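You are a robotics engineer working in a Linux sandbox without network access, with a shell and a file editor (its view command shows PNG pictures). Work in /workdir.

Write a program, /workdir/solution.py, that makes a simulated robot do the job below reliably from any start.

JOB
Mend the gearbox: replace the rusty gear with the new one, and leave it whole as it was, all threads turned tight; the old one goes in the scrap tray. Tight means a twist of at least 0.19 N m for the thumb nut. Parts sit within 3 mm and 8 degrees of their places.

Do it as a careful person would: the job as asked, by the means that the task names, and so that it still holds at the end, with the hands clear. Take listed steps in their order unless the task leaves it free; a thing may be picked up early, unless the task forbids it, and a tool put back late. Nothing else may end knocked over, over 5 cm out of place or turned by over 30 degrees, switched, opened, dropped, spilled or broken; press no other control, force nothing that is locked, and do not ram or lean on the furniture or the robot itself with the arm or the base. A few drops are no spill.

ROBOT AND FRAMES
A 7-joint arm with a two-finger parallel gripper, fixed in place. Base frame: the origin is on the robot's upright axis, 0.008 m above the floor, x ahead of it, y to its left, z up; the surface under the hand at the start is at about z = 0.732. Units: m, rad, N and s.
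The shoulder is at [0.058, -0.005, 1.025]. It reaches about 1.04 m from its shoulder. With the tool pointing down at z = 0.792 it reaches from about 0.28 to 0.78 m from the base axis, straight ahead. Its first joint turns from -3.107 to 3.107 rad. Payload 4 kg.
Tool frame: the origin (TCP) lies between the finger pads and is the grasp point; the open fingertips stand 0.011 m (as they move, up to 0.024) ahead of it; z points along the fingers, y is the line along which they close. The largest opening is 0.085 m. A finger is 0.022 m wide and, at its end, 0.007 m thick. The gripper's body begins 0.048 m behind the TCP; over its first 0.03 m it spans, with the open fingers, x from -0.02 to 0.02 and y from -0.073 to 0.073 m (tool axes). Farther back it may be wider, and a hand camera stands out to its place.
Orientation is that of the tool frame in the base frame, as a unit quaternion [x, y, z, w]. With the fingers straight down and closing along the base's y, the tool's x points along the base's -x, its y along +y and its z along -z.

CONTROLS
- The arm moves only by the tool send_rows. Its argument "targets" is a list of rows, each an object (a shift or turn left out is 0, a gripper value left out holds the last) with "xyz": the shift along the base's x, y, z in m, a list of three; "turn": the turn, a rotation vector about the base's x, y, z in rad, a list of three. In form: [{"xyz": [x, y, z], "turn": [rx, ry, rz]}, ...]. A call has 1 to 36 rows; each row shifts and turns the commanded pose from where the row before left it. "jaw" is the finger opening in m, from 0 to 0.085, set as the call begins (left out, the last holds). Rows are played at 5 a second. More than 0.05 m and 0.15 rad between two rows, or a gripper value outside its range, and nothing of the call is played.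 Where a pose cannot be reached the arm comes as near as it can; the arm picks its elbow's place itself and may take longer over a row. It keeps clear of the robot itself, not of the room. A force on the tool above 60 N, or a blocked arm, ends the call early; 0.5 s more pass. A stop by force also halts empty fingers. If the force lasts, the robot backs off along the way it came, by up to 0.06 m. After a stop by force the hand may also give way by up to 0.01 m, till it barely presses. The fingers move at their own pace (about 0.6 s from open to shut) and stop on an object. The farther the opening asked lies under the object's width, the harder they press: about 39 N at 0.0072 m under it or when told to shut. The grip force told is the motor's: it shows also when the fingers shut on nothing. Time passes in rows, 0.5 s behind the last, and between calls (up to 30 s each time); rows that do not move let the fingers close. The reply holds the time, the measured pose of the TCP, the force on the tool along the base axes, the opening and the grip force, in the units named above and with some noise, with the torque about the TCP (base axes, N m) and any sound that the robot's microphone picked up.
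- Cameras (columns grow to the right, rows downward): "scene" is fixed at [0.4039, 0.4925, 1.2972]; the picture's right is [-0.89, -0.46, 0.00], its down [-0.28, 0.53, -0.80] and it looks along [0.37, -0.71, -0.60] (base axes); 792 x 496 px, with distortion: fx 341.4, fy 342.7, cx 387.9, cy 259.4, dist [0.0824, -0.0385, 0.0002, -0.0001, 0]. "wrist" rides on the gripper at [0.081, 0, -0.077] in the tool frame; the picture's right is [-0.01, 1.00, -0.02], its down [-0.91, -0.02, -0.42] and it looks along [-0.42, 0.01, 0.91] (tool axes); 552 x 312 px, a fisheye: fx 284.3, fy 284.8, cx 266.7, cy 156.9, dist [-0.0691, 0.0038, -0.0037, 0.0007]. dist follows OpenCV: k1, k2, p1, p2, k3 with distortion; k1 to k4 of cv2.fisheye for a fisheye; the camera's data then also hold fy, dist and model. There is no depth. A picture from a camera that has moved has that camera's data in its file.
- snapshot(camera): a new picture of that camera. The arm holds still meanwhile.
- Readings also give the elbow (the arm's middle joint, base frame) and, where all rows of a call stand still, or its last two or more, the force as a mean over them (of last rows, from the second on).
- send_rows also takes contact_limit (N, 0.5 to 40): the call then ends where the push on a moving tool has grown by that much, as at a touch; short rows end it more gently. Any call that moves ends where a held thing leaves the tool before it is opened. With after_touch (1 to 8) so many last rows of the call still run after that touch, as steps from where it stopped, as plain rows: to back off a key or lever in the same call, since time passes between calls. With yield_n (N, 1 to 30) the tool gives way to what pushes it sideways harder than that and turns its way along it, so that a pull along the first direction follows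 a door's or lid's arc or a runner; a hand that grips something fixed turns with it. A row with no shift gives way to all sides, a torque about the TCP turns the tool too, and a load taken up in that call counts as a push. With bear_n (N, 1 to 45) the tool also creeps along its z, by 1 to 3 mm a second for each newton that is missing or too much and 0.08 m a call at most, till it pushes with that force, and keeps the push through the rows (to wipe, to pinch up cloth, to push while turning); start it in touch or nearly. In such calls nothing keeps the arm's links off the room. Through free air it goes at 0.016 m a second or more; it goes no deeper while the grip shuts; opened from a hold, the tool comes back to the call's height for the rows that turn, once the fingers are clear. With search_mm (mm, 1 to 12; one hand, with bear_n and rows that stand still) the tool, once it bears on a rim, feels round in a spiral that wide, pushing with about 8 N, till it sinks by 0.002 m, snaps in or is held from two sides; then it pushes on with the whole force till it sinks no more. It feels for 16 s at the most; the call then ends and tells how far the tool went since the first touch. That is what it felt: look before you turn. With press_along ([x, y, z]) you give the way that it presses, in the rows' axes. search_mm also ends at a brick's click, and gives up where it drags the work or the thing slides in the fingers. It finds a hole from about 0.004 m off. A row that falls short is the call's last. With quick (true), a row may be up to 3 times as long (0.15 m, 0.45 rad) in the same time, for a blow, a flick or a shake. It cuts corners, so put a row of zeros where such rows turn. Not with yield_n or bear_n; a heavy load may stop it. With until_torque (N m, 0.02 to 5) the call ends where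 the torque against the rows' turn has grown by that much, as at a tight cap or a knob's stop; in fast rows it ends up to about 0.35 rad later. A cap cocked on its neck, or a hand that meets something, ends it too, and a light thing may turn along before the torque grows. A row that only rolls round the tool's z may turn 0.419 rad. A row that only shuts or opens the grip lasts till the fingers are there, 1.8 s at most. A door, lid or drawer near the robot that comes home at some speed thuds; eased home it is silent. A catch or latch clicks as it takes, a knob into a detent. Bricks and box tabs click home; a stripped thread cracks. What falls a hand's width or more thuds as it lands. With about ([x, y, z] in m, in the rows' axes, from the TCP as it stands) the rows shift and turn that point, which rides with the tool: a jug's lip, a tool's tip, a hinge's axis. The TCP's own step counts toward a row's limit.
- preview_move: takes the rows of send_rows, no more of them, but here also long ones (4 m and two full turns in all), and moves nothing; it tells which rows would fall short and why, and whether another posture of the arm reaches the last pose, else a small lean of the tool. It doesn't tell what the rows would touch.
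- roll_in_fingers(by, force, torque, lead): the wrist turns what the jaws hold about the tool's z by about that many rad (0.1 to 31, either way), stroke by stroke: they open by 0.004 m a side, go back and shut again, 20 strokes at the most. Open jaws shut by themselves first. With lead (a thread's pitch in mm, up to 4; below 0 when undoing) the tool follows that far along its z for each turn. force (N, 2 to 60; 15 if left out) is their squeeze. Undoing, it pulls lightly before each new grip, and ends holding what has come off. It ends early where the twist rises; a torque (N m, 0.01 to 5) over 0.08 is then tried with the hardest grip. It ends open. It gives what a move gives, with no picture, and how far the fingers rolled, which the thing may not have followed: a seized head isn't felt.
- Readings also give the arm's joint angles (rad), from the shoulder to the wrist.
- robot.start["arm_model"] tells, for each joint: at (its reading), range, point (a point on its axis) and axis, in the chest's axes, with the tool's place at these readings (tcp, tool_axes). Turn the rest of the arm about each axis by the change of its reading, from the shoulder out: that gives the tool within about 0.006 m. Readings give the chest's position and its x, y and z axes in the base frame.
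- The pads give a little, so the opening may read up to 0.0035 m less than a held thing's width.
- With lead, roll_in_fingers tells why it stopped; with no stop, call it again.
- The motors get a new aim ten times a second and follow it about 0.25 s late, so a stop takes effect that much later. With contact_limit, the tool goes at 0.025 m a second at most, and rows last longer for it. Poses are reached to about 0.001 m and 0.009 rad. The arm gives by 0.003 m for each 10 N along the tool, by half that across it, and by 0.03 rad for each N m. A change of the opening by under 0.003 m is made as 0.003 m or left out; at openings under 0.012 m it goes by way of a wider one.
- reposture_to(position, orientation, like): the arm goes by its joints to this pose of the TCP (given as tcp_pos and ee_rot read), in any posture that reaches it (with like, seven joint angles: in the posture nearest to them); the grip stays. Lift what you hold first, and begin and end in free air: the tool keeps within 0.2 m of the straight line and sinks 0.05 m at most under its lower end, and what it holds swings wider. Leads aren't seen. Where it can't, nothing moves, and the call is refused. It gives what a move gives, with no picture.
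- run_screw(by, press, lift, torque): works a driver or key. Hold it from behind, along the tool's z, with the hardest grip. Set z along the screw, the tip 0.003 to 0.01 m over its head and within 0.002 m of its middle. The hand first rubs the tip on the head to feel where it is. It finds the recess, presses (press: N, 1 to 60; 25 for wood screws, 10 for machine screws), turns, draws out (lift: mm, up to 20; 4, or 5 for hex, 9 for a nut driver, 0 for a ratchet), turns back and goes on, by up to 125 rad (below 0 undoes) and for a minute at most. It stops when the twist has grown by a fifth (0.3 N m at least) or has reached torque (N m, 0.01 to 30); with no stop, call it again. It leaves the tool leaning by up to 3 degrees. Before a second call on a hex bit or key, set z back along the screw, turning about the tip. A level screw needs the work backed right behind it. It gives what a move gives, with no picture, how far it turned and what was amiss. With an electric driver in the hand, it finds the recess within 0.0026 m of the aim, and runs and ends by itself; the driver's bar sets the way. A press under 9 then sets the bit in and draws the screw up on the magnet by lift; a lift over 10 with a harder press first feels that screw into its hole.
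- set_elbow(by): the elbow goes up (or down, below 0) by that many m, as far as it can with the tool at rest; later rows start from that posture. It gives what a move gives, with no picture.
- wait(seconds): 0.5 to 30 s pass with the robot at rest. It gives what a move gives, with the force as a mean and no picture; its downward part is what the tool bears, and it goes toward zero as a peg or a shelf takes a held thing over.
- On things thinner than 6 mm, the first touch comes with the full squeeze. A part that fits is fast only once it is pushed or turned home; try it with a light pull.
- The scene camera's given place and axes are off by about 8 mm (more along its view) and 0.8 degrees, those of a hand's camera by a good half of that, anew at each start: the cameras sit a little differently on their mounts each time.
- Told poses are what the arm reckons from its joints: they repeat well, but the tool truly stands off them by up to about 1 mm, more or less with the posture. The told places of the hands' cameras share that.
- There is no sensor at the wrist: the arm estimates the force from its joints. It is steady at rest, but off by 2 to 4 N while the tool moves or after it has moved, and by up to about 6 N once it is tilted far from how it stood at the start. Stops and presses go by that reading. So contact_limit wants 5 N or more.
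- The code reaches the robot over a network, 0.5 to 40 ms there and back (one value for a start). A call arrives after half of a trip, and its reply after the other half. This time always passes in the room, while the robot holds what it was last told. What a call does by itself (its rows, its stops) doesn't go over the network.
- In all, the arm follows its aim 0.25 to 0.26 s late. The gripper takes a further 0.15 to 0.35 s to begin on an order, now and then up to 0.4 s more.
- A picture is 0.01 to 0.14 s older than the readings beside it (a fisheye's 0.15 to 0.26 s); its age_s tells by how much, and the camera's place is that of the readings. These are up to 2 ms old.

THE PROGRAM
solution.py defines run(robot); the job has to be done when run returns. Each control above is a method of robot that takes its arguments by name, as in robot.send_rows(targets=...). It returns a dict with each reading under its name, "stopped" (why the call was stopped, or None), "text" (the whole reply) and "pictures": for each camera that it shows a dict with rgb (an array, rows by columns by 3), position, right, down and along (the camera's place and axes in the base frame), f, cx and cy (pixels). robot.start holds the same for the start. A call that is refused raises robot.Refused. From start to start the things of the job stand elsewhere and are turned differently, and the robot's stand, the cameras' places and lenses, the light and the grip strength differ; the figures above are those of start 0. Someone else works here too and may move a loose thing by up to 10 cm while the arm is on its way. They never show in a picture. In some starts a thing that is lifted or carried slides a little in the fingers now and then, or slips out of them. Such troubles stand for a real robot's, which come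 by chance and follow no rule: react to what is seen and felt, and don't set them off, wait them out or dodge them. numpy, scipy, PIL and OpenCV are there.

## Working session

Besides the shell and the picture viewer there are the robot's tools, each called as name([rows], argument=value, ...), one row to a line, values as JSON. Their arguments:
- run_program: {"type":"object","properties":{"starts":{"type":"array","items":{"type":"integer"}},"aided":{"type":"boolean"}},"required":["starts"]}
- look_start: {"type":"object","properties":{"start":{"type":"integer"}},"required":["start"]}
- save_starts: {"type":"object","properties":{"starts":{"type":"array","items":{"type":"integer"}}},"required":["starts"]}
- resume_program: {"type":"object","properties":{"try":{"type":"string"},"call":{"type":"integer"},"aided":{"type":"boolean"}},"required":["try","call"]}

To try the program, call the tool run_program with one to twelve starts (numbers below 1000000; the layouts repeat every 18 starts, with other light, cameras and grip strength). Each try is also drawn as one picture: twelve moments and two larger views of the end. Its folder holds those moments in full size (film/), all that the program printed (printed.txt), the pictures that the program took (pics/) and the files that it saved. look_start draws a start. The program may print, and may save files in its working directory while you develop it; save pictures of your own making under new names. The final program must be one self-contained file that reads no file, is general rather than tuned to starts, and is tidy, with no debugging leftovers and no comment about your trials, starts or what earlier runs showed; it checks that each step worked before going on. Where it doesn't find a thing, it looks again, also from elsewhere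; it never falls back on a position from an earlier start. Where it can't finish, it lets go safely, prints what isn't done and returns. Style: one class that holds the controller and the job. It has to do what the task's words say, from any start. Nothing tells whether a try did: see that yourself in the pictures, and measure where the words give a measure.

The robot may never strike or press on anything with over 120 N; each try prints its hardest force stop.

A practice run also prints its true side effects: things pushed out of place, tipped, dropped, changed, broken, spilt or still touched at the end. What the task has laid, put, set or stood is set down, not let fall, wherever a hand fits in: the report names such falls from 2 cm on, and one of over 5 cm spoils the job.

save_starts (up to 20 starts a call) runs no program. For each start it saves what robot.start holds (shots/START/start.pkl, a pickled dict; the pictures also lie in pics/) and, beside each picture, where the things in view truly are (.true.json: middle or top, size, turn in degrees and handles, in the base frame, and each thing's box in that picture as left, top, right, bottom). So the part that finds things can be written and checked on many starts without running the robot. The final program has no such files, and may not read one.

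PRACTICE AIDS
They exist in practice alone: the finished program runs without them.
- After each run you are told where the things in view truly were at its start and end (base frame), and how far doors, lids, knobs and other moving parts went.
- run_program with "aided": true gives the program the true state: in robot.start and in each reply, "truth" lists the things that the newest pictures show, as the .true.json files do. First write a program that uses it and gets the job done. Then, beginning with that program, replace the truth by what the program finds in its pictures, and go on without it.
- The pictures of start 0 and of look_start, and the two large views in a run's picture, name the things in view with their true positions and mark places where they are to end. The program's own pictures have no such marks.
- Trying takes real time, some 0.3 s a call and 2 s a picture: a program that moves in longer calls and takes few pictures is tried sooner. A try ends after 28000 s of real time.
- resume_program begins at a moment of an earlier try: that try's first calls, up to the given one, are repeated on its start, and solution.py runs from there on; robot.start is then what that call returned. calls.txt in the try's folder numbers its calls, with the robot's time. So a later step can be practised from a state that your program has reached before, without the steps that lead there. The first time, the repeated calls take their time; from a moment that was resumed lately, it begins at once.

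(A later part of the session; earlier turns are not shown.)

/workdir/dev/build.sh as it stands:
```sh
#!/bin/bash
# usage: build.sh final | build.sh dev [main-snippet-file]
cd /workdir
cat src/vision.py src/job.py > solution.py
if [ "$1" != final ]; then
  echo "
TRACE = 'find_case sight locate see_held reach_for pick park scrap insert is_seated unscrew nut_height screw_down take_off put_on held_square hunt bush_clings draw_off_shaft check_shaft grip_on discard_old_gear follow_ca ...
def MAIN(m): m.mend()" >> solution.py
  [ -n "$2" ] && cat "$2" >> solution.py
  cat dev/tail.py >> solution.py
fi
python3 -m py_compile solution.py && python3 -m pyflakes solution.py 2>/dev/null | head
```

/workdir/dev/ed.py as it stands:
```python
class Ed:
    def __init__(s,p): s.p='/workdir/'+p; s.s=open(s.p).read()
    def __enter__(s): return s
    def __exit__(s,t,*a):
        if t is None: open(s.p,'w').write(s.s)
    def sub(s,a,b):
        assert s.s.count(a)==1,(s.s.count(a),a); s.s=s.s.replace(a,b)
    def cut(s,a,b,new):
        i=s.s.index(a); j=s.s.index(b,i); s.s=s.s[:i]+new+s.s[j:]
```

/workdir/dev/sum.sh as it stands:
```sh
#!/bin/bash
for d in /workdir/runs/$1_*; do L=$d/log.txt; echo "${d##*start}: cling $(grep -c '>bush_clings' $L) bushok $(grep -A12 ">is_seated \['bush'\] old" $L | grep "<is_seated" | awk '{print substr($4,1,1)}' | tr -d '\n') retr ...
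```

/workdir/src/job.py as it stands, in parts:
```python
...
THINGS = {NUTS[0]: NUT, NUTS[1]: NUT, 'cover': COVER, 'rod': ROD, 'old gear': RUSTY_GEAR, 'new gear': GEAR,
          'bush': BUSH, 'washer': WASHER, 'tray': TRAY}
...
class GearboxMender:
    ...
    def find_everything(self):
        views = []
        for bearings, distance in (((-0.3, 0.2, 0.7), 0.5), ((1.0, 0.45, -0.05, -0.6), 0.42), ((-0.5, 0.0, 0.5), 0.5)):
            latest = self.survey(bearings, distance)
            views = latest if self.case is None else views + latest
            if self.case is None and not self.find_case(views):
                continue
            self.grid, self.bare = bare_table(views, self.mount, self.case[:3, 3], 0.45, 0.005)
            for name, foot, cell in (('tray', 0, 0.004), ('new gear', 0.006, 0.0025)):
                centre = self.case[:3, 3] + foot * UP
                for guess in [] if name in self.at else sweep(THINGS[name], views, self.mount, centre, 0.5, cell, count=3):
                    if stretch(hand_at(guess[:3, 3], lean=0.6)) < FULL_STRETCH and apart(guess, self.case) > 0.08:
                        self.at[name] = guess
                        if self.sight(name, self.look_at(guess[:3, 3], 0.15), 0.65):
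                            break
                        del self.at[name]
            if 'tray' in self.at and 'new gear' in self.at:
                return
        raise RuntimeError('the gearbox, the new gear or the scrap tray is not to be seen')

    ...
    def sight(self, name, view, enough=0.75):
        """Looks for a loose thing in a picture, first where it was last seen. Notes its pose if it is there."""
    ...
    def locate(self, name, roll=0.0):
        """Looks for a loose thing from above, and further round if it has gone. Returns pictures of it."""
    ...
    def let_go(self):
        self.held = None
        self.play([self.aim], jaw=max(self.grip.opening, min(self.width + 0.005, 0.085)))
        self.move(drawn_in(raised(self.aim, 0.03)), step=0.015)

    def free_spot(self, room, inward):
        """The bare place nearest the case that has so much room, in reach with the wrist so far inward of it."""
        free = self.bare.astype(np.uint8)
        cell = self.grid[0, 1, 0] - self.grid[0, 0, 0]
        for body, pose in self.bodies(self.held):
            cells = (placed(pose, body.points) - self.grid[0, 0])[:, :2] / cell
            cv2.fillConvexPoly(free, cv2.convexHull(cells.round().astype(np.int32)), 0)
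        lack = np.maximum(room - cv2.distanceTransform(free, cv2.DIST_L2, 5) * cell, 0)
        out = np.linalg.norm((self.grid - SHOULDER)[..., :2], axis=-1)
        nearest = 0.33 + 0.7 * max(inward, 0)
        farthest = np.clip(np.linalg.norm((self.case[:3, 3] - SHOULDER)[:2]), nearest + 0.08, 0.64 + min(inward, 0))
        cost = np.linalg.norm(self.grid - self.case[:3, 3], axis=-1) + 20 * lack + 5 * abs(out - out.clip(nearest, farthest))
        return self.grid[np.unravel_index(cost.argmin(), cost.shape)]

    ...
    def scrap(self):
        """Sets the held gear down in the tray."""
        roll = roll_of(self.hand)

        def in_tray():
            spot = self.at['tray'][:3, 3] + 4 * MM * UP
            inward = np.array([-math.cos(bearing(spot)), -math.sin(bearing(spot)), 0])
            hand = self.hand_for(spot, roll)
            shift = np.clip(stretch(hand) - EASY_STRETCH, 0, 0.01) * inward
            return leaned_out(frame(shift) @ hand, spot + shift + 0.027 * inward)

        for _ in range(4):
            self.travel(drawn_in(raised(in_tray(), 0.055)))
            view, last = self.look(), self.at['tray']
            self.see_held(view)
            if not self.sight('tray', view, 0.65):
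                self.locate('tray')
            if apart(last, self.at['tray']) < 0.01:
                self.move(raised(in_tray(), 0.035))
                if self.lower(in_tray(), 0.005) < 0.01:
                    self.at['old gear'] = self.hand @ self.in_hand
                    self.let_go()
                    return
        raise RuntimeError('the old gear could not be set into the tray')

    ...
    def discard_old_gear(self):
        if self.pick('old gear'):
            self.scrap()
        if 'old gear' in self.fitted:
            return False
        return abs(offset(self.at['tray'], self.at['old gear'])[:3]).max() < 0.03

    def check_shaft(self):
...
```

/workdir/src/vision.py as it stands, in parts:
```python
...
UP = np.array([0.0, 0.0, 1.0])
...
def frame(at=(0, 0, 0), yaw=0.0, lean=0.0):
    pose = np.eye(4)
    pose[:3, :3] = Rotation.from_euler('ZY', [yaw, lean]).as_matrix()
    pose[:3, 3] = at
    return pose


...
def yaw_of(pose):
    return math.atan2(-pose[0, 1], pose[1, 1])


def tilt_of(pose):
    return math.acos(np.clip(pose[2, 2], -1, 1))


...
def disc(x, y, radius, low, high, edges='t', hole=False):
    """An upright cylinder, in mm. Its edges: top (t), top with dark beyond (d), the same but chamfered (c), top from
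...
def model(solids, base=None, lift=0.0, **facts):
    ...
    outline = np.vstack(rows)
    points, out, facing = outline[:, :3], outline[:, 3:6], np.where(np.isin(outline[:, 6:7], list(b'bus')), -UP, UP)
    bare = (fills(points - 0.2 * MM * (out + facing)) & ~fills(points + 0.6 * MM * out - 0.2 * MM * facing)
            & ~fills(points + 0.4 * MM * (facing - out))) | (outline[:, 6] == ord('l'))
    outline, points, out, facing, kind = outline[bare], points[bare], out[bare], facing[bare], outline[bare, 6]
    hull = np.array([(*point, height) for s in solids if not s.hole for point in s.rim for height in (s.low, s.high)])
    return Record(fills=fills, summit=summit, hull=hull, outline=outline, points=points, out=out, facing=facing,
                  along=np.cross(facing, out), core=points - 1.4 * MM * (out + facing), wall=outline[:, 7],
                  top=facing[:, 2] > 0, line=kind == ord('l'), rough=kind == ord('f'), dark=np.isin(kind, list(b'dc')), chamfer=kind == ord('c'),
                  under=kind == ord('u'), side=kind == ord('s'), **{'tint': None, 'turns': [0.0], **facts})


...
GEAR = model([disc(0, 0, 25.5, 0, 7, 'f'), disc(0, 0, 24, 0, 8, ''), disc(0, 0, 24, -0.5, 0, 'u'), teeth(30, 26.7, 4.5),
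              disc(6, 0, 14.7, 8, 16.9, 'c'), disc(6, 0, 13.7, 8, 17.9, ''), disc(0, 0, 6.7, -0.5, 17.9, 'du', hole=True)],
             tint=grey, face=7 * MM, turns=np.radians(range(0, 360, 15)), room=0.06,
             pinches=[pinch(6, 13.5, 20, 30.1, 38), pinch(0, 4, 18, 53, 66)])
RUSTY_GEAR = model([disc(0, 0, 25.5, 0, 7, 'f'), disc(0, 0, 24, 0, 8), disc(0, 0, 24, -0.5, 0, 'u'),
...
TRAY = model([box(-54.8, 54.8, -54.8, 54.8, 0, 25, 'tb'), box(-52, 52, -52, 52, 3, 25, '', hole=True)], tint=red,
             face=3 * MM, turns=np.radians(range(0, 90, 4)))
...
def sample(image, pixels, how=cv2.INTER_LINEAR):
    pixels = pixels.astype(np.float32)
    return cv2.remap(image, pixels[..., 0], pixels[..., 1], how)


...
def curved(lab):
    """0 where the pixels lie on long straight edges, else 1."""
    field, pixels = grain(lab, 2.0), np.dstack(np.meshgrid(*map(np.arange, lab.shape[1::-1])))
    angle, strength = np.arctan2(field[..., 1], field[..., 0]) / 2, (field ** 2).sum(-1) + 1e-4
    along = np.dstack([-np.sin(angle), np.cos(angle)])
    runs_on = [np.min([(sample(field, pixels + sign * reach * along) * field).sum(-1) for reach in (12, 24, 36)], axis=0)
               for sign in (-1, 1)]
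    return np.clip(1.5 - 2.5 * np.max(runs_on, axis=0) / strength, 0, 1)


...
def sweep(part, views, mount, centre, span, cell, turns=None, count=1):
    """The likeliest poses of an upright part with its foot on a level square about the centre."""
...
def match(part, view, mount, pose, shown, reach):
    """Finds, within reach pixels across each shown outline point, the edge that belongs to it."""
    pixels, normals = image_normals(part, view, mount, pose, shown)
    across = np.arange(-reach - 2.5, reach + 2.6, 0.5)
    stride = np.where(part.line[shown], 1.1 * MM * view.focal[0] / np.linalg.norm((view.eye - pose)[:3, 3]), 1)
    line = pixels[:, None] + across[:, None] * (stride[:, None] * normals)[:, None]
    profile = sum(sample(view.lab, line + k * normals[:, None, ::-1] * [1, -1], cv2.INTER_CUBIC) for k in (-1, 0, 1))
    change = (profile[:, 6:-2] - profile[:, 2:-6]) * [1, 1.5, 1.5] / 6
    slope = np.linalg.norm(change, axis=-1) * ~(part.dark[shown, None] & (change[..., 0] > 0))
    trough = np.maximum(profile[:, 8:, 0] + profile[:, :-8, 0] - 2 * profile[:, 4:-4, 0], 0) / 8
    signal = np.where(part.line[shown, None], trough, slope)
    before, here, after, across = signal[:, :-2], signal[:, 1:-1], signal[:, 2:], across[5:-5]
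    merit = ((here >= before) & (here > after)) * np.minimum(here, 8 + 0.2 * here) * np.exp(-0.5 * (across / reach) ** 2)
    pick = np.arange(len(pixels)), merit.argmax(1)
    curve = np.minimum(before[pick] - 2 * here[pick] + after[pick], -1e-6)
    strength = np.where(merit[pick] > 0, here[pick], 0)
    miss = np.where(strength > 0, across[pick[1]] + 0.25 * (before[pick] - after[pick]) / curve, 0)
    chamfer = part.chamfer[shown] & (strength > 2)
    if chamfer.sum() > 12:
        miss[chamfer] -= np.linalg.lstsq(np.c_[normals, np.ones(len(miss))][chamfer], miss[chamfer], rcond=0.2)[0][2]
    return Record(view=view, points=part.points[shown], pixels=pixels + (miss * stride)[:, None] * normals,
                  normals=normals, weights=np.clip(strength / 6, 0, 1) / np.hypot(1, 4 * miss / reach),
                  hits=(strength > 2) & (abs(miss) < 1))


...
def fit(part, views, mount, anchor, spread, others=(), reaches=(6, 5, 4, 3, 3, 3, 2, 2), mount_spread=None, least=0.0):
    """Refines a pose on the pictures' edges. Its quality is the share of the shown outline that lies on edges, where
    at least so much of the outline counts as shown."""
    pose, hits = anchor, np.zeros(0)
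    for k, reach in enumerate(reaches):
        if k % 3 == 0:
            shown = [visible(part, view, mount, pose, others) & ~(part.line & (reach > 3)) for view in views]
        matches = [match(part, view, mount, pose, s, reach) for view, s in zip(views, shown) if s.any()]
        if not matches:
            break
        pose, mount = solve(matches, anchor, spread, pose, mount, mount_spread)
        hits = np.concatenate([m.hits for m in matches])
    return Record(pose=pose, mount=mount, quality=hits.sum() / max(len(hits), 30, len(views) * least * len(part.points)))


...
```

```bash
cd /workdir/dev; cat > e1.py <<'EOF'
from ed import Ed
with Ed('src/job.py') as e:
    e.sub("""                    self.at['old gear'] = self.hand @ self.in_hand
                    self.let_go()
""", """                    pose, floor = self.hand @ self.in_hand, self.at['tray'][2, 3] + TRAY.face
                    self.at['old gear'] = pose if tilt_of(pose) > 0.9 else frame([*pose[:2, 3], floor], yaw_of(pose))
                    self.let_go()
""")
    e.sub("""            self.scrap()
        if 'old gear' in self.fitted:
""", """            self.scrap()
            if not self.sight('old gear', self.locate('tray')[0], 0.5):
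                self.locate('old gear')
        if 'old gear' in self.fitted:
""")
    e.sub("""                centre = self.case[:3, 3] + foot * UP
                for guess in [] if name in self.at else sweep(THINGS[name], views, self.mount, centre, 0.5, cell, count=3):
""", """                if name in self.at:
                    continue
                for guess in sweep(THINGS[name], views, self.mount, self.case[:3, 3] + foot * UP, 0.5, cell, count=3):
""")
    e.sub("""        cost = np.linalg.norm(self.grid - self.case[:3, 3], axis=-1) + 20 * lack + 5 * abs(out - out.clip(nearest, farthest))
""", """        unreached = abs(out - out.clip(nearest, farthest))
        cost = np.linalg.norm(self.grid - self.case[:3, 3], axis=-1) + 20 * lack + 5 * unreached
""")
with Ed('src/vision.py') as e:
    e.sub("""                  top=facing[:, 2] > 0, line=kind == ord('l'), rough=kind == ord('f'), dark=np.isin(kind, list(b'dc')), chamfer=kind == ord('c'),
                  under=kind == ord('u'), side=kind == ord('s'), **{'tint': None, 'turns': [0.0], **facts})
""", """                  top=facing[:, 2] > 0, line=kind == ord('l'), rough=kind == ord('f'), chamfer=kind == ord('c'),
                  dark=np.isin(kind, list(b'dc')), under=kind == ord('u'), side=kind == ord('s'),
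                  **{'tint': None, 'turns': [0.0], **facts})
""")
    e.sub("""              disc(6, 0, 14.7, 8, 16.9, 'c'), disc(6, 0, 13.7, 8, 17.9, ''), disc(0, 0, 6.7, -0.5, 17.9, 'du', hole=True)],
""", """              disc(6, 0, 14.7, 8, 16.9, 'c'), disc(6, 0, 13.7, 8, 17.9, ''),
              disc(0, 0, 6.7, -0.5, 17.9, 'du', hole=True)],
""")
    e.sub("""    runs_on = [np.min([(sample(field, pixels + sign * reach * along) * field).sum(-1) for reach in (12, 24, 36)], axis=0)
""", """    runs_on = [np.min([(sample(field, pixels + sign * far * along) * field).sum(-1) for far in (12, 24, 36)], axis=0)
""")
    e.sub("""    merit = ((here >= before) & (here > after)) * np.minimum(here, 8 + 0.2 * here) * np.exp(-0.5 * (across / reach) ** 2)
""", """    peak = (here >= before) & (here > after)
    merit = peak * np.minimum(here, 8 + 0.2 * here) * np.exp(-0.5 * (across / reach) ** 2)
""")
    e.sub("""    return Record(pose=pose, mount=mount, quality=hits.sum() / max(len(hits), 30, len(views) * least * len(part.points)))
""", """    expected = max(len(hits), 30, len(views) * least * len(part.points))
    return Record(pose=pose, mount=mount, quality=hits.sum() / expected)
""")
EOF
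python3 e1.py; cd ..; dev/build.sh dev; awk 'length>120{print FILENAME": "FNR": "length}' src/*.py
```

```text
(no output)
```

run_program(starts=[53,54,55,56,57,58,59,60,61,62,63,64], aided=true)

```text
start 53: the program ran to its end; ended at 1485 s after 474 calls; force stops 0; side effects: none; picture: runs/034_start53/film.png
truly, at the start (base frame, m): gear case middle [0.69, 0.044, 0.779], turned -48.0 degrees; gear middle [0.755, 0.297, 0.766], turned 152.0 degrees; drive pinion middle [0.651, 0.085, 0.788], turned -48.0 degrees; drive slider middle [0.734, -0.004, 0.775], turned -48.0 degrees; gear case cover middle [0.686, 0.047, 0.8], turned -48.0 degrees; thumb nut middle [0.626, 0.039, 0.802], turned -48.0 degrees; thumb nut middle [0.754, 0.048, 0.802], turned -48.0 degrees; scrap tray top [0.741, -0.189, 0.752], turned -115.0 degrees
truly, at the end (base frame, m): gear case middle [0.689, 0.043, 0.779], turned -47.0 degrees; drive pinion middle [0.651, 0.085, 0.788], turned -47.0 degrees; drive slider middle [0.734, -0.005, 0.775], turned -47.0 degrees; gear case cover middle [0.687, 0.046, 0.8], turned -47.0 degrees; thumb nut middle [0.626, 0.038, 0.802], turned -121.0 degrees; thumb nut middle [0.753, 0.048, 0.802], turned 137.0 degrees; rusty gear middle [0.74, -0.189, 0.761], turned -63.0 degrees; scrap tray top [0.741, -0.189, 0.752], turned -115.0 degrees; scrap tray middle [0.741, -0.189, 0.761], turned -115.0 degrees; gearbox leaflet middle [0.996, 0.171, 0.881], turned -94.0 degrees; gear board middle [0.761, 0.379, 0.757], turned -91.0 degrees
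The gearbox is mended.
sim 1484.7 real 2931 calls 474

start 54: the program ran to its end; ended at 872 s after 303 calls; force stops 0; side effects: none; picture: runs/034_start54/film.png
truly, at the start (base frame, m): gear case middle [0.559, 0.04, 0.763], turned -94.0 degrees; gear middle [0.644, 0.304, 0.75], turned 126.0 degrees; drive pinion middle [0.563, 0.097, 0.772], turned -94.0 degrees; drive slider middle [0.554, -0.025, 0.76], turned -94.0 degrees; gear case cover middle [0.559, 0.045, 0.784], turned -94.0 degrees; thumb nut middle [0.512, 0.084, 0.786], turned -94.0 degrees; thumb nut middle [0.605, -0.004, 0.786], turned -94.0 degrees; scrap tray top [0.555, -0.165, 0.736], turned -88.0 degrees; scrap tray middle [0.555, -0.165, 0.745], turned -88.0 degrees; gearbox leaflet middle [0.817, 0.033, 0.865], turned -101.0 degrees
truly, at the end (base frame, m): gear case middle [0.56, 0.04, 0.763], turned -95.0 degrees; drive pinion middle [0.564, 0.097, 0.772], turned -90.0 degrees; drive slider middle [0.555, -0.024, 0.76], turned -94.0 degrees; slider wiper middle [0.555, -0.026, 0.767], turned -94.0 degrees; gear case cover middle [0.56, 0.045, 0.784], turned -95.0 degrees; thumb nut middle [0.513, 0.084, 0.786], turned -3.0 degrees; thumb nut middle [0.606, -0.004, 0.786], turned -1.0 degrees; rusty gear middle [0.555, -0.165, 0.745], turned -121.0 degrees; scrap tray top [0.555, -0.165, 0.736], turned -88.0 degrees; gearbox leaflet middle [0.817, 0.033, 0.865], turned -101.0 degrees; scrap tray middle [0.555, -0.165, 0.745], turned -88.0 degrees; green work t-shirt middle [0.672, -0.378, 0.792], its own corners (two of the hem, then the upper outer ends) [[0.709, -0.295, 0.739], [0.69, -0.335, 0.739], [0.63, -0.302, 0.755], [0.647, -0.297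, 0.739]], the middle of its top edge [0.664, -0.397, 0.834], 10% lying open; small laundry basket middle [0.668, -0.385, 0.777], turned -92.0 degrees; gear board middle [0.56, 0.378, 0.741], turned -87.0 degrees
The gearbox is mended.
sim 872.1 real 1693 calls 303

start 55: the program ran to its end; ended at 931 s after 352 calls; force stops 0; side effects: none; picture: runs/034_start55/film.png
truly, at the start (base frame, m): gear case middle [0.66, 0.058, 0.773], turned -150.0 degrees; gear middle [0.657, 0.329, 0.76], turned -141.0 degrees; drive pinion middle [0.709, 0.086, 0.782], turned -150.0 degrees; drive slider middle [0.604, 0.026, 0.769], turned -150.0 degrees; slider wiper middle [0.602, 0.025, 0.776], turned -150.0 degrees; gear case cover middle [0.664, 0.061, 0.794], turned -150.0 degrees; thumb nut middle [0.67, 0.121, 0.796], turned -150.0 degrees; thumb nut middle [0.65, -0.005, 0.796], turned -150.0 degrees; scrap tray top [0.705, -0.146, 0.746], turned -110.0 degrees; gear board middle [0.667, 0.367, 0.751], turned -90.0 degrees
truly, at the end (base frame, m): gear case middle [0.66, 0.058, 0.773], turned -150.0 degrees; drive pinion middle [0.71, 0.086, 0.782], turned -150.0 degrees; drive slider middle [0.604, 0.026, 0.769], turned -150.0 degrees; slider wiper middle [0.603, 0.025, 0.776], turned -150.0 degrees; gear case cover middle [0.665, 0.06, 0.794], turned -150.0 degrees; thumb nut middle [0.67, 0.121, 0.796], turned 40.0 degrees; thumb nut middle [0.65, -0.006, 0.796], turned -109.0 degrees; rusty gear middle [0.706, -0.146, 0.755], turned -177.0 degrees; scrap tray top [0.705, -0.146, 0.746], turned -110.0 degrees; scrap tray middle [0.705, -0.146, 0.755], turned -110.0 degrees; gearbox leaflet middle [0.933, 0.155, 0.875],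 turned -85.0 degrees; green work t-shirt middle [0.748, -0.379, 0.802], its own corners (two of the hem, then the upper outer ends) [[0.788, -0.297, 0.749], [0.768, -0.337, 0.749], [0.708, -0.302, 0.765], [0.726, -0.297, 0.748]], the middle of its top edge [0.739, -0.397, 0.843], 10% lying open; gear board middle [0.667, 0.367, 0.751], turned -90.0 degrees; small laundry basket middle [0.744, -0.386, 0.787], turned -94.0 degrees
The gearbox is mended.
sim 930.8 real 1713 calls 352

start 56: the program ran to its end; ended at 933 s after 329 calls; force stops 0; side effects: none; picture: runs/034_start56/film.png
truly, at the start (base frame, m): gear case middle [0.694, 0.112, 0.762], turned -61.0 degrees; gear middle [0.738, 0.36, 0.75], turned 97.0 degrees; drive pinion middle [0.667, 0.162, 0.771], turned -61.0 degrees; drive slider middle [0.726, 0.055, 0.759], turned -61.0 degrees; gear case cover middle [0.692, 0.116, 0.783], turned -61.0 degrees; thumb nut middle [0.631, 0.123, 0.785], turned -61.0 degrees; thumb nut middle [0.757, 0.101, 0.785], turned -61.0 degrees; scrap tray top [0.847, -0.072, 0.736], turned -121.0 degrees
truly, at the end (base frame, m): gear case middle [0.694, 0.111, 0.762], turned -61.0 degrees; drive pinion middle [0.667, 0.161, 0.771], turned -60.0 degrees; drive slider middle [0.725, 0.055, 0.759], turned -61.0 degrees; slider wiper middle [0.726, 0.053, 0.766], turned -61.0 degrees; gear case cover middle [0.692, 0.115, 0.783], turned -61.0 degrees; thumb nut middle [0.631, 0.122, 0.785], turned 34.0 degrees; thumb nut middle [0.757, 0.101, 0.785], turned 126.0 degrees; rusty gear middle [0.832, -0.07, 0.745], turned -76.0 degrees; scrap tray top [0.847, -0.072, 0.736], turned -121.0 degrees; scrap tray middle [0.847, -0.072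, 0.744], turned -121.0 degrees; gearbox leaflet middle [0.974, 0.269, 0.865], turned -75.0 degrees; gear board middle [0.703, 0.44, 0.74], turned -89.0 degrees
The gearbox is mended.
sim 933.4 real 1730 calls 329

start 57: the program ran to its end; ended at 885 s after 310 calls; force stops 0; side effects: none; picture: runs/034_start57/film.png
truly, at the start (base frame, m): gear case middle [0.706, 0.119, 0.768], turned -54.0 degrees; gear middle [0.665, 0.309, 0.756], turned 149.0 degrees; drive pinion middle [0.673, 0.165, 0.777], turned -54.0 degrees; drive slider middle [0.744, 0.066, 0.765], turned -54.0 degrees; gear case cover middle [0.703, 0.123, 0.789], turned -54.0 degrees; thumb nut middle [0.642, 0.123, 0.791], turned -54.0 degrees; thumb nut middle [0.77, 0.116, 0.791], turned -54.0 degrees; scrap tray top [0.757, -0.103, 0.742], turned -71.0 degrees; scrap tray middle [0.757, -0.103, 0.75], turned -71.0 degrees
truly, at the end (base frame, m): gear case middle [0.706, 0.119, 0.768], turned -54.0 degrees; drive pinion middle [0.673, 0.165, 0.777], turned -54.0 degrees; drive slider middle [0.744, 0.066, 0.765], turned -54.0 degrees; slider wiper middle [0.745, 0.065, 0.772], turned -54.0 degrees; gear case cover middle [0.704, 0.123, 0.789], turned -54.0 degrees; thumb nut middle [0.642, 0.122, 0.791], turned 129.0 degrees; thumb nut middle [0.77, 0.116, 0.791], turned 140.0 degrees; rusty gear middle [0.757, -0.102, 0.751], turned -72.0 degrees; scrap tray top [0.757, -0.103, 0.742], turned -71.0 degrees; scrap tray middle [0.757, -0.103, 0.75], turned -71.0 degrees; gearbox leaflet middle [0.93, 0.162, 0.87], turned -88.0 degrees; gear board middle [0.655, 0.419, 0.746], turned -80.0 degrees
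The gearbox is mended.
sim 885.2 real 1671 calls 310

start 58: the program ran to its end; ended at 885 s after 301 calls; force stops 0; side effects: none; picture: runs/034_start58/film.png
truly, at the start (base frame, m): gear case middle [0.471, 0.311, 0.772], turned -70.0 degrees; gear middle [0.52, 0.527, 0.759], turned 170.0 degrees; drive pinion middle [0.452, 0.365, 0.781], turned -70.0 degrees; drive slider middle [0.493, 0.25, 0.768], turned -70.0 degrees; slider wiper middle [0.494, 0.248, 0.776], turned -70.0 degrees; gear case cover middle [0.469, 0.316, 0.793], turned -70.0 degrees; thumb nut middle [0.41, 0.332, 0.795], turned -70.0 degrees; thumb nut middle [0.532, 0.291, 0.795], turned -70.0 degrees; scrap tray top [0.636, 0.024, 0.745], turned -90.0 degrees; scrap tray middle [0.636, 0.024, 0.754], turned -90.0 degrees; green work t-shirt middle [0.748, -0.187, 0.801], its own corners (two of the hem, then the upper outer ends) [[0.775, -0.1, 0.748], [0.761, -0.142, 0.748], [0.697, -0.117, 0.764], [0.713, -0.109, 0.747]], the middle of its top edge [0.742, -0.206, 0.843], 10% lying open; small laundry basket middle [0.745, -0.194, 0.786], turned -85.0 degrees
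truly, at the end (base frame, m): gear case middle [0.471, 0.311, 0.772], turned -70.0 degrees; drive pinion middle [0.452, 0.365, 0.781], turned -65.0 degrees; drive slider middle [0.493, 0.25, 0.768], turned -70.0 degrees; slider wiper middle [0.494, 0.248, 0.776], turned -70.0 degrees; gear case cover middle [0.47, 0.316, 0.793], turned -70.0 degrees; thumb nut middle [0.41, 0.332, 0.795], turned 111.0 degrees; thumb nut middle [0.532, 0.29, 0.795], turned 125.0 degrees; rusty gear middle [0.636, 0.024, 0.754], turned -109.0 degrees; scrap tray top [0.636, 0.024, 0.745], turned -90.0 degrees; gearbox leaflet middle [0.822, 0.396, 0.874], turned -90.0 degrees; scrap tray middle [0.636, 0.024, 0.754], turned -90.0 degrees; gear board middle [0.522, 0.583, 0.75], turned -93.0 degrees
The gearbox is mended.
sim 884.6 real 1714 calls 301

start 59: the program ran to its end; ended at 947 s after 343 calls; force stops 0; side effects: none; picture: runs/034_start59/film.png
truly, at the start (base frame, m): gear case middle [0.629, 0.261, 0.772], turned -50.0 degrees; gear middle [0.685, 0.551, 0.76], turned -46.0 degrees; drive pinion middle [0.592, 0.304, 0.781], turned -50.0 degrees; drive slider middle [0.671, 0.211, 0.769], turned -50.0 degrees; gear case cover middle [0.626, 0.265, 0.793], turned -50.0 degrees; thumb nut middle [0.565, 0.259, 0.795], turned -50.0 degrees; thumb nut middle [0.693, 0.262, 0.795], turned -50.0 degrees; scrap tray top [0.724, -0.006, 0.746], turned -91.0 degrees
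truly, at the end (base frame, m): gear case middle [0.629, 0.261, 0.772], turned -50.0 degrees; drive pinion middle [0.592, 0.304, 0.781], turned -47.0 degrees; drive slider middle [0.671, 0.211, 0.769], turned -50.0 degrees; slider wiper middle [0.672, 0.21, 0.776], turned -50.0 degrees; gear case cover middle [0.626, 0.264, 0.793], turned -50.0 degrees; thumb nut middle [0.565, 0.259, 0.795], turned 144.0 degrees; thumb nut middle [0.693, 0.262, 0.795], turned 140.0 degrees; rusty gear middle [0.726, -0.006, 0.755], turned -74.0 degrees; scrap tray top [0.724, -0.006, 0.746], turned -91.0 degrees; scrap tray middle [0.724, -0.006, 0.754], turned -91.0 degrees; gearbox leaflet middle [0.944, 0.333, 0.875], turned -91.0 degrees; gear board middle [0.672, 0.541, 0.75], turned -75.0 degrees
The gearbox is mended.
sim 946.9 real 1873 calls 343

start 60: the program ran to its end; ended at 858 s after 301 calls; force stops 0; side effects: none; picture: runs/034_start60/film.png
truly, at the start (base frame, m): gear case middle [0.666, 0.039, 0.777], turned -85.0 degrees; gear middle [0.727, 0.242, 0.764], turned 175.0 degrees; drive pinion middle [0.66, 0.096, 0.786], turned -85.0 degrees; drive slider middle [0.672, -0.025, 0.773], turned -85.0 degrees; gear case cover middle [0.665, 0.044, 0.798], turned -85.0 degrees; thumb nut middle [0.612, 0.074, 0.8], turned -85.0 degrees; scrap tray top [0.722, -0.194, 0.75], turned -89.0 degrees
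truly, at the end (base frame, m): gear case middle [0.666, 0.039, 0.777], turned -85.0 degrees; drive pinion middle [0.661, 0.096, 0.786], turned -85.0 degrees; drive slider middle [0.672, -0.025, 0.773], turned -85.0 degrees; slider wiper middle [0.672, -0.027, 0.781], turned -85.0 degrees; gear case cover middle [0.666, 0.044, 0.798], turned -85.0 degrees; thumb nut middle [0.612, 0.074, 0.8], turned 9.0 degrees; thumb nut middle [0.719, 0.004, 0.8], turned 111.0 degrees; rusty gear middle [0.723, -0.195, 0.759], turned -106.0 degrees; scrap tray top [0.722, -0.194, 0.75], turned -89.0 degrees; scrap tray middle [0.722, -0.194, 0.759], turned -89.0 degrees; gearbox leaflet middle [1.002, 0.066, 0.879], turned -88.0 degrees; gear board middle [0.739, 0.322, 0.755], turned -92.0 degrees
truly, parts that move: brown shipping carton back bottom flap turns from 90 (shut) to 0 (open) degrees: 0 at the start, 0 to 0 on the way, 0 at the end; brown shipping carton right bottom flap turns from 90 (shut) to 0 (open) degrees: -0 at the start, -0 to -0 on the way, -0 at the end
The gearbox is mended.
sim 857.9 real 1614 calls 301

start 61: the program ran to its end; ended at 1113 s after 430 calls; force stops 0; side effects: none; picture: runs/034_start61/film.png
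truly, at the start (base frame, m): gear case middle [0.61, -0.047, 0.777], turned -88.0 degrees; gear middle [0.79, 0.196, 0.755], turned 145.0 degrees; drive pinion middle [0.609, 0.009, 0.786], turned -88.0 degrees; drive slider middle [0.612, -0.112, 0.773], turned -88.0 degrees; gear case cover middle [0.61, -0.042, 0.798], turned -88.0 degrees; thumb nut middle [0.559, -0.009, 0.8], turned -88.0 degrees; thumb nut middle [0.662, -0.086, 0.8], turned -88.0 degrees; scrap tray top [0.686, -0.253, 0.75], turned -125.0 degrees; gear board middle [0.656, 0.298, 0.755], turned -128.0 degrees
truly, at the end (base frame, m): 
the second nut slipped out of the fingers
stopped: a step failed too often. Not done: have the second nut on
sim 1113.5 real 1716 calls 430

start 62: the program ran to its end; ended at 993 s after 380 calls; force stops 0; side effects: none; picture: runs/034_start62/film.png
truly, at the start (base frame, m): gear case middle [0.66, 0.015, 0.771], turned -137.0 degrees; gear middle [0.794, 0.255, 0.759], turned 37.0 degrees; drive pinion middle [0.702, 0.054, 0.78], turned -137.0 degrees; drive slider middle [0.613, -0.029, 0.768], turned -137.0 degrees; slider wiper middle [0.611, -0.031, 0.775], turned -137.0 degrees; gear case cover middle [0.664, 0.019, 0.792], turned -137.0 degrees; thumb nut middle [0.655, 0.079, 0.794], turned -137.0 degrees; thumb nut middle [0.665, -0.049, 0.794], turned -137.0 degrees; scrap tray top [0.746, -0.215, 0.745], turned -111.0 degrees; scrap tray middle [0.746, -0.215, 0.753], turned -111.0 degrees
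truly, at the end (base frame, m): gear case middle [0.66, 0.015, 0.771], turned -137.0 degrees; drive pinion middle [0.702, 0.054, 0.78], turned -137.0 degrees; drive slider middle [0.613, -0.029, 0.768], turned -137.0 degrees; slider wiper middle [0.612, -0.03, 0.775], turned -137.0 degrees; gear case cover middle [0.664, 0.019, 0.792], turned -137.0 degrees; thumb nut middle [0.655, 0.079, 0.794], turned 56.0 degrees; thumb nut middle [0.665, -0.049, 0.794], turned 62.0 degrees; rusty gear middle [0.739, -0.213, 0.754], turned -162.0 degrees; scrap tray top [0.746, -0.215, 0.745], turned -111.0 degrees; scrap tray middle [0.746, -0.215, 0.753], turned -111.0 degrees; gearbox leaflet middle [0.962, 0.035, 0.874], turned -99.0 degrees; gear board middle [0.709, 0.322, 0.749], turned -83.0 degrees
the second nut slipped out of the fingers
The gearbox is mended.
sim 993.5 real 1776 calls 380

start 63: the program ran to its end; ended at 891 s after 323 calls; force stops 0; side effects: none; picture: runs/034_start63/film.png
truly, at the start (base frame, m): gear case middle [0.603, 0.05, 0.766], turned -36.0 degrees; gear middle [0.696, 0.294, 0.754], turned -52.0 degrees; drive pinion middle [0.557, 0.083, 0.775], turned -36.0 degrees; gear case cover middle [0.599, 0.053, 0.787], turned -36.0 degrees; thumb nut middle [0.541, 0.033, 0.789], turned -36.0 degrees; thumb nut middle [0.665, 0.066, 0.789], turned -36.0 degrees; scrap tray top [0.646, -0.202, 0.74], turned -82.0 degrees
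truly, at the end (base frame, m): gear case middle [0.603, 0.049, 0.766], turned -36.0 degrees; drive pinion middle [0.557, 0.083, 0.775], turned -29.0 degrees; drive slider middle [0.655, 0.011, 0.763], turned -37.0 degrees; slider wiper middle [0.657, 0.01, 0.77], turned -37.0 degrees; gear case cover middle [0.598, 0.052, 0.787], turned -37.0 degrees; thumb nut middle [0.541, 0.033, 0.789], turned 65.0 degrees; thumb nut middle [0.665, 0.066, 0.789], turned 158.0 degrees; rusty gear middle [0.646, -0.203, 0.749], turned -56.0 degrees; scrap tray top [0.646, -0.202, 0.74], turned -82.0 degrees; gearbox leaflet middle [0.927, -0.008, 0.868], turned -80.0 degrees; scrap tray middle [0.646, -0.202, 0.748], turned -82.0 degrees; gear board middle [0.659, 0.333, 0.744], turned -88.0 degrees
truly, parts that move: brown shipping carton left wall turns from 90 (shut) to 0 (open) degrees: 2 at the start, 2 to 2 on the way, 2 at the end; brown shipping carton left top flap turns from 90 (shut) to 0 (open) degrees: 0 at the start, 0 to 0 on the way, 0 at the end; brown shipping carton back wall turns from 90 (shut) to 0 (open) degrees: 178 at the start, 178 to 178 on the way, 178 at the end; brown shipping carton back top flap turns from 90 (shut) to 0 (open) degrees: 0 at the start, 0 to 0 on the way, 0 at the end; brown shipping carton left bottom flap turns from 90 (shut) to 0 (open) degrees: 0 at the start, 0 to 0 on the way, 0 at the end; brown shipping carton back bottom flap turns from 90 (shut) to 0 (open) degrees: 0 at the start, 0 to 0 on the way, 0 at the end; brown shipping carton right bottom flap turns from 90 (shut) to 0 (open) degrees: -0 at the start, -0 to -0 on the way, -0 at the end; brown shipping carton front bottom flap turns from 90 (shut) to 0 (open) degrees: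 0 at the start, 0 to 0 on the way, 0 at the end
The gearbox is mended.
sim 891.0 real 1684 calls 323

start 64: the program ran to its end; ended at 906 s after 326 calls; force stops 0; side effects: none; picture: runs/034_start64/film.png
truly, at the start (base frame, m): gear case middle [0.554, 0.098, 0.77], turned -91.0 degrees; gear middle [0.593, 0.32, 0.757], turned 92.0 degrees; drive pinion middle [0.555, 0.155, 0.779], turned -91.0 degrees; drive slider middle [0.553, 0.033, 0.766], turned -91.0 degrees; gear case cover middle [0.554, 0.103, 0.791], turned -91.0 degrees; thumb nut middle [0.505, 0.139, 0.793], turned -91.0 degrees; thumb nut middle [0.603, 0.057, 0.793], turned -91.0 degrees; scrap tray top [0.684, -0.105, 0.743], turned -39.0 degrees; gear board middle [0.589, 0.411, 0.748], turned -84.0 degrees
truly, at the end (base frame, m): gear case middle [0.554, 0.098, 0.77], turned -91.0 degrees; drive pinion middle [0.554, 0.155, 0.779], turned -87.0 degrees; drive slider middle [0.553, 0.033, 0.766], turned -91.0 degrees; slider wiper middle [0.553, 0.031, 0.774], turned -91.0 degrees; gear case cover middle [0.554, 0.103, 0.791], turned -91.0 degrees; thumb nut middle [0.504, 0.139, 0.793], turned 100.0 degrees; thumb nut middle [0.603, 0.057, 0.793], turned 92.0 degrees; rusty gear middle [0.685, -0.105, 0.752], turned -115.0 degrees; scrap tray top [0.684, -0.105, 0.743], turned -39.0 degrees; scrap tray middle [0.684, -0.105, 0.752], turned -39.0 degrees; gearbox leaflet middle [0.873, 0.19, 0.872], turned -83.0 degrees; gear board middle [0.589, 0.411, 0.748], turned -84.0 degrees
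The gearbox is mended.
sim 905.6 real 1777 calls 326
```

```bash
cd /workdir; dev/sum.sh 034; cat dev/lg.sh; grep -n 'slipped\|HUNT\|PLAN\|>follow_case\|<put_on\|<pick\|<insert\|<screw_down' runs/034_start61/log.txt | tail -50 | cut -c1-220
```

```text
53: cling 7 bushok T retry 3 hunt 2 notsq 1 search 0 mesh 0 liftF 0 seatF 0 tight T T T T 
54: cling 3 bushok T retry 0 hunt 1 notsq 0 search 0 mesh 1 liftF 0 seatF 0 tight T T 
55: cling 3 bushok T retry 2 hunt 0 notsq 2 search 0 mesh 0 liftF 2 seatF 0 tight T T 
56: cling 3 bushok T retry 1 hunt 0 notsq 1 search 1 mesh 0 liftF 0 seatF 0 tight T T 
57: cling 9 bushok T retry 0 hunt 0 notsq 0 search 0 mesh 0 liftF 0 seatF 0 tight T T 
58: cling 2 bushok T retry 0 hunt 1 notsq 0 search 2 mesh 1 liftF 0 seatF 0 tight T T 
59: cling 5 bushok T retry 1 hunt 0 notsq 1 search 1 mesh 3 liftF 0 seatF 0 tight T T 
60: cling 5 bushok T retry 0 hunt 0 notsq 0 search 0 mesh 1 liftF 0 seatF 0 tight T T 
61: cling 4 bushok T retry 10 hunt 10 notsq 1 search 1 mesh 0 liftF 0 seatF 0 tight T 
62: cling 5 bushok T retry 3 hunt 2 notsq 2 search 1 mesh 0 liftF 0 seatF 0 tight T T 
63: cling 1 bushok T retry 1 hunt 0 notsq 1 search 1 mesh 1 liftF 1 seatF 0 tight T T 
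64: cling 5 bushok T retry 0 hunt 0 notsq 0 search 2 mesh 1 liftF 2 seatF 0 tight T T 
#!/bin/bash
# lg.sh run from-call to-call : compact log
awk -v a=$2 -v b=$3 '{c=substr($1,2)+0} c>=a&&c<=b' /workdir/runs/$1/log.txt | grep -v "snap\|>hunt\|>locate\|>grip_on\|see_held\|>sight\|>held_sq" | sed 's/j3,7 [-0-9.]* [-0-9.]*//; s/tz [-0-9.]* //; s/000000000[0-9]*//; s/stopped: //; s/, /,/g; s/^\[\([0-9]*\) [0-9]*\]/\1/; s/  */ /g; s/contact_limit/cl/; s/aimerr/e/; s/ {}//' | awk '/ fit /{f=$0; next} {if(f!=""){print f; f=""} print}' | cut -c1-${4:-135}
761:[275 734]    <put_on True
772:[277 737]    PLAN second nut 36 roll 0.0 tilt 0.0 pinch [-0.0, 0.0, -16.5]
783:[283 748]    <pick True
788:[284 749] !insert InterruptedError('the second nut slipped out of the fingers')
789:[284 749] !put_on InterruptedError('the second nut slipped out of the fingers')
791:[285 751] >follow_case [] 
809:[295 772]    HUNT second nut 0.86 [525.0, 1.3, 754.1] tilt 180 [([0.559, -0.009, 0.8], 0), ([0.481, 0.002, 0.782], 0)]
812:[295 772]    PLAN second nut 36 roll -0.0 tilt 0.36 pinch [-6.0, -0.0, -21.5]
820:[300 788]    <pick False
821:[300 788]    <put_on False
823:[301 790] >follow_case [] 
841:[311 813]    HUNT second nut 0.85 [525.1, 1.1, 753.9] tilt 180 [([0.559, -0.009, 0.8], 0), ([0.481, 0.002, 0.782], 0)]
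844:[311 813]    PLAN second nut 36 roll -0.0 tilt 0.36 pinch [-6.0, 0.0, -21.5]
852:[316 829]    <pick False
853:[316 829]    <put_on False
855:[317 831] >follow_case [] 
873:[327 854]    HUNT second nut 0.86 [525.3, 1.1, 753.8] tilt 180 [([0.559, -0.009, 0.8], 0), ([0.481, 0.002, 0.782], 0)]
876:[327 854]    PLAN second nut 36 roll 0.0 tilt 0.36 pinch [-6.0, -0.0, -21.5]
884:[332 870]    <pick False
885:[332 870]    <put_on False
887:[333 871] >follow_case [] 
905:[343 894]    HUNT second nut 0.85 [525.1, 1.3, 754.0] tilt 180 [([0.559, -0.009, 0.8], 0), ([0.481, 0.002, 0.782], 0)]
908:[343 894]    PLAN second nut 36 roll 0.0 tilt 0.36 pinch [-6.0, 0.0, -21.5]
916:[348 910]    <pick False
917:[348 910]    <put_on False
919:[349 912] >follow_case [] 
937:[359 935]    HUNT second nut 0.86 [525.1, 1.1, 754.2] tilt 180 [([0.559, -0.009, 0.8], 0), ([0.481, 0.002, 0.782], 0)]
940:[359 935]    PLAN second nut 36 roll -0.0 tilt 0.36 pinch [-6.0, -0.0, -21.5]
948:[364 951]    <pick False
949:[364 951]    <put_on False
951:[365 952] >follow_case [] 
969:[375 975]    HUNT second nut 0.84 [525.1, 1.3, 753.9] tilt 180 [([0.559, -0.009, 0.8], 0), ([0.481, 0.002, 0.782], 0)]
972:[375 975]    PLAN second nut 36 roll -0.0 tilt 0.36 pinch [-6.0, -0.0, -21.5]
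980:[380 991]    <pick False
981:[380 991]    <put_on False
983:[381 992] >follow_case [] 
1001:[391 1016]    HUNT second nut 0.85 [525.1, 1.2, 754.6] tilt 180 [([0.559, -0.009, 0.8], 0), ([0.481, 0.002, 0.782], 0)]
1004:[391 1016]    PLAN second nut 36 roll 0.0 tilt 0.36 pinch [-3.0, 0.0, -21.5]
1012:[396 1030]    <pick False
1013:[396 1030]    <put_on False
1015:[397 1032] >follow_case [] 
1033:[407 1055]    HUNT second nut 0.86 [525.0, 1.1, 754.0] tilt 180 [([0.559, -0.009, 0.8], 0), ([0.481, 0.002, 0.782], 0)]
1036:[407 1055]    PLAN second nut 36 roll -0.0 tilt 0.36 pinch [-6.0, 0.0, -21.5]
1044:[412 1070]    <pick False
1045:[412 1070]    <put_on False
1047:[413 1072] >follow_case [] 
1065:[423 1095]    HUNT second nut 0.88 [525.1, 0.9, 754.6] tilt 180 [([0.559, -0.009, 0.8], 0), ([0.481, 0.002, 0.782], 0)]
1068:[423 1095]    PLAN second nut 36 roll 0.0 tilt 0.36 pinch [-6.0, 0.0, -20.0]
1076:[428 1110]    <pick False
1077:[428 1110]    <put_on False
```

```bash
cd /workdir; grep -n 'slipped\|HUNT\|PLAN\|>follow_case\|<put_on\|<pick\|<insert\|<screw_down\|<take_off\|<discard\|<check_shaft\|>locate' runs/034_start53/log.txt | cut -c1-200
```

```text
76:[52 166]    <pick True
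94:[59 176]    <take_off True
128:[83 289]    <pick True
146:[90 300]    <take_off True
162:[97 314]    <pick True
181:[104 326]    <take_off True
196:[110 338]    <pick True
222:[117 349]    <take_off True
316:[141 408]    <pick True
341:[147 421]  >locate ['tray'] 
361:[149 427]    <discard_old_gear True
373:[151 431]    <check_shaft True
375:[151 431]    <put_on True
377:[151 431]    <put_on True
381:[151 431]    PLAN new gear 38 roll -0.9 tilt 0.24 pinch [0.0, 0.0, -22.0]
382:[151 431]   >locate ['new gear'] 
392:[153 437]    PLAN new gear 38 roll -0.9 tilt 0.24 pinch [-0.0, -0.0, -22.0]
405:[159 452]    <pick True
420:[165 465]    <put_on False
422:[166 466] >follow_case [] 
433:[170 474]    PLAN new gear 38 roll -0.94 tilt 0.0 pinch [0.0, -0.0, -20.0]
434:[170 474]   >locate ['new gear'] 
444:[172 481]    PLAN new gear 38 roll -0.93 tilt 0.0 pinch [0.0, 0.0, -20.0]
457:[178 494]    <pick True
483:[184 509]    <insert True
493:[187 512]    <put_on True
497:[187 512]    PLAN rod 44 roll 2.24 tilt 0.0 pinch [0.0, -0.0, -21.0]
498:[187 512]   >locate ['rod'] 
508:[189 518]    PLAN rod 44 roll 2.24 tilt 0.0 pinch [-0.0, -0.0, -21.0]
528:[195 531]    <pick True
554:[201 542]    <insert True
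562:[204 545]    <put_on True
566:[204 545]    PLAN cover 48 roll 2.27 tilt 0.0 pinch [0.0, 0.0, -19.5]
567:[204 545]   >locate ['cover'] 
577:[206 549]    PLAN cover 48 roll 2.27 tilt 0.0 pinch [-0.0, 0.0, -19.5]
590:[212 562]    <pick True
606:[216 570]    <insert True
614:[219 574]    <put_on True
617:[219 574]   >locate ['first nut'] 
625:[221 579]    PLAN first nut 36 roll 0.0 tilt 0.0 pinch [-0.0, -0.0, -16.5]
636:[227 590]    <pick True
653:[231 598]    <insert True
727:[271 734]    <screw_down False
728:[271 734]    <put_on False
730:[272 736] >follow_case [] 
740:[276 742]   >locate ['first nut'] 
748:[282 757]    HUNT first nut 0.9 [625.6, 39.0, 802.2] tilt 0 [([0.626, 0.039, 0.802], 0), ([0.644, -0.091, 0.756], 0)]
780:[306 864]    <pick True
798:[311 876]    <insert True
872:[351 1014]    <screw_down False
873:[351 1014]    <put_on False
875:[352 1016] >follow_case [] 
885:[356 1022]   >locate ['first nut'] 
893:[362 1037]    HUNT first nut 0.88 [625.6, 38.8, 801.8] tilt 0 [([0.626, 0.039, 0.802], 0), ([0.644, -0.091, 0.756], 0)]
925:[386 1144]    <pick True
942:[390 1155]    <insert True
1007:[425 1306]    <screw_down True
1008:[425 1306]    <put_on True
1011:[425 1306]   >locate ['second nut'] 
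1019:[427 1308]    PLAN second nut 36 roll 0.0 tilt 0.0 pinch [-0.0, -0.0, -16.5]
1030:[433 1319]    <pick True
1047:[437 1327]    <insert True
1112:[472 1482]    <screw_down True
1113:[472 1482]    <put_on True
```

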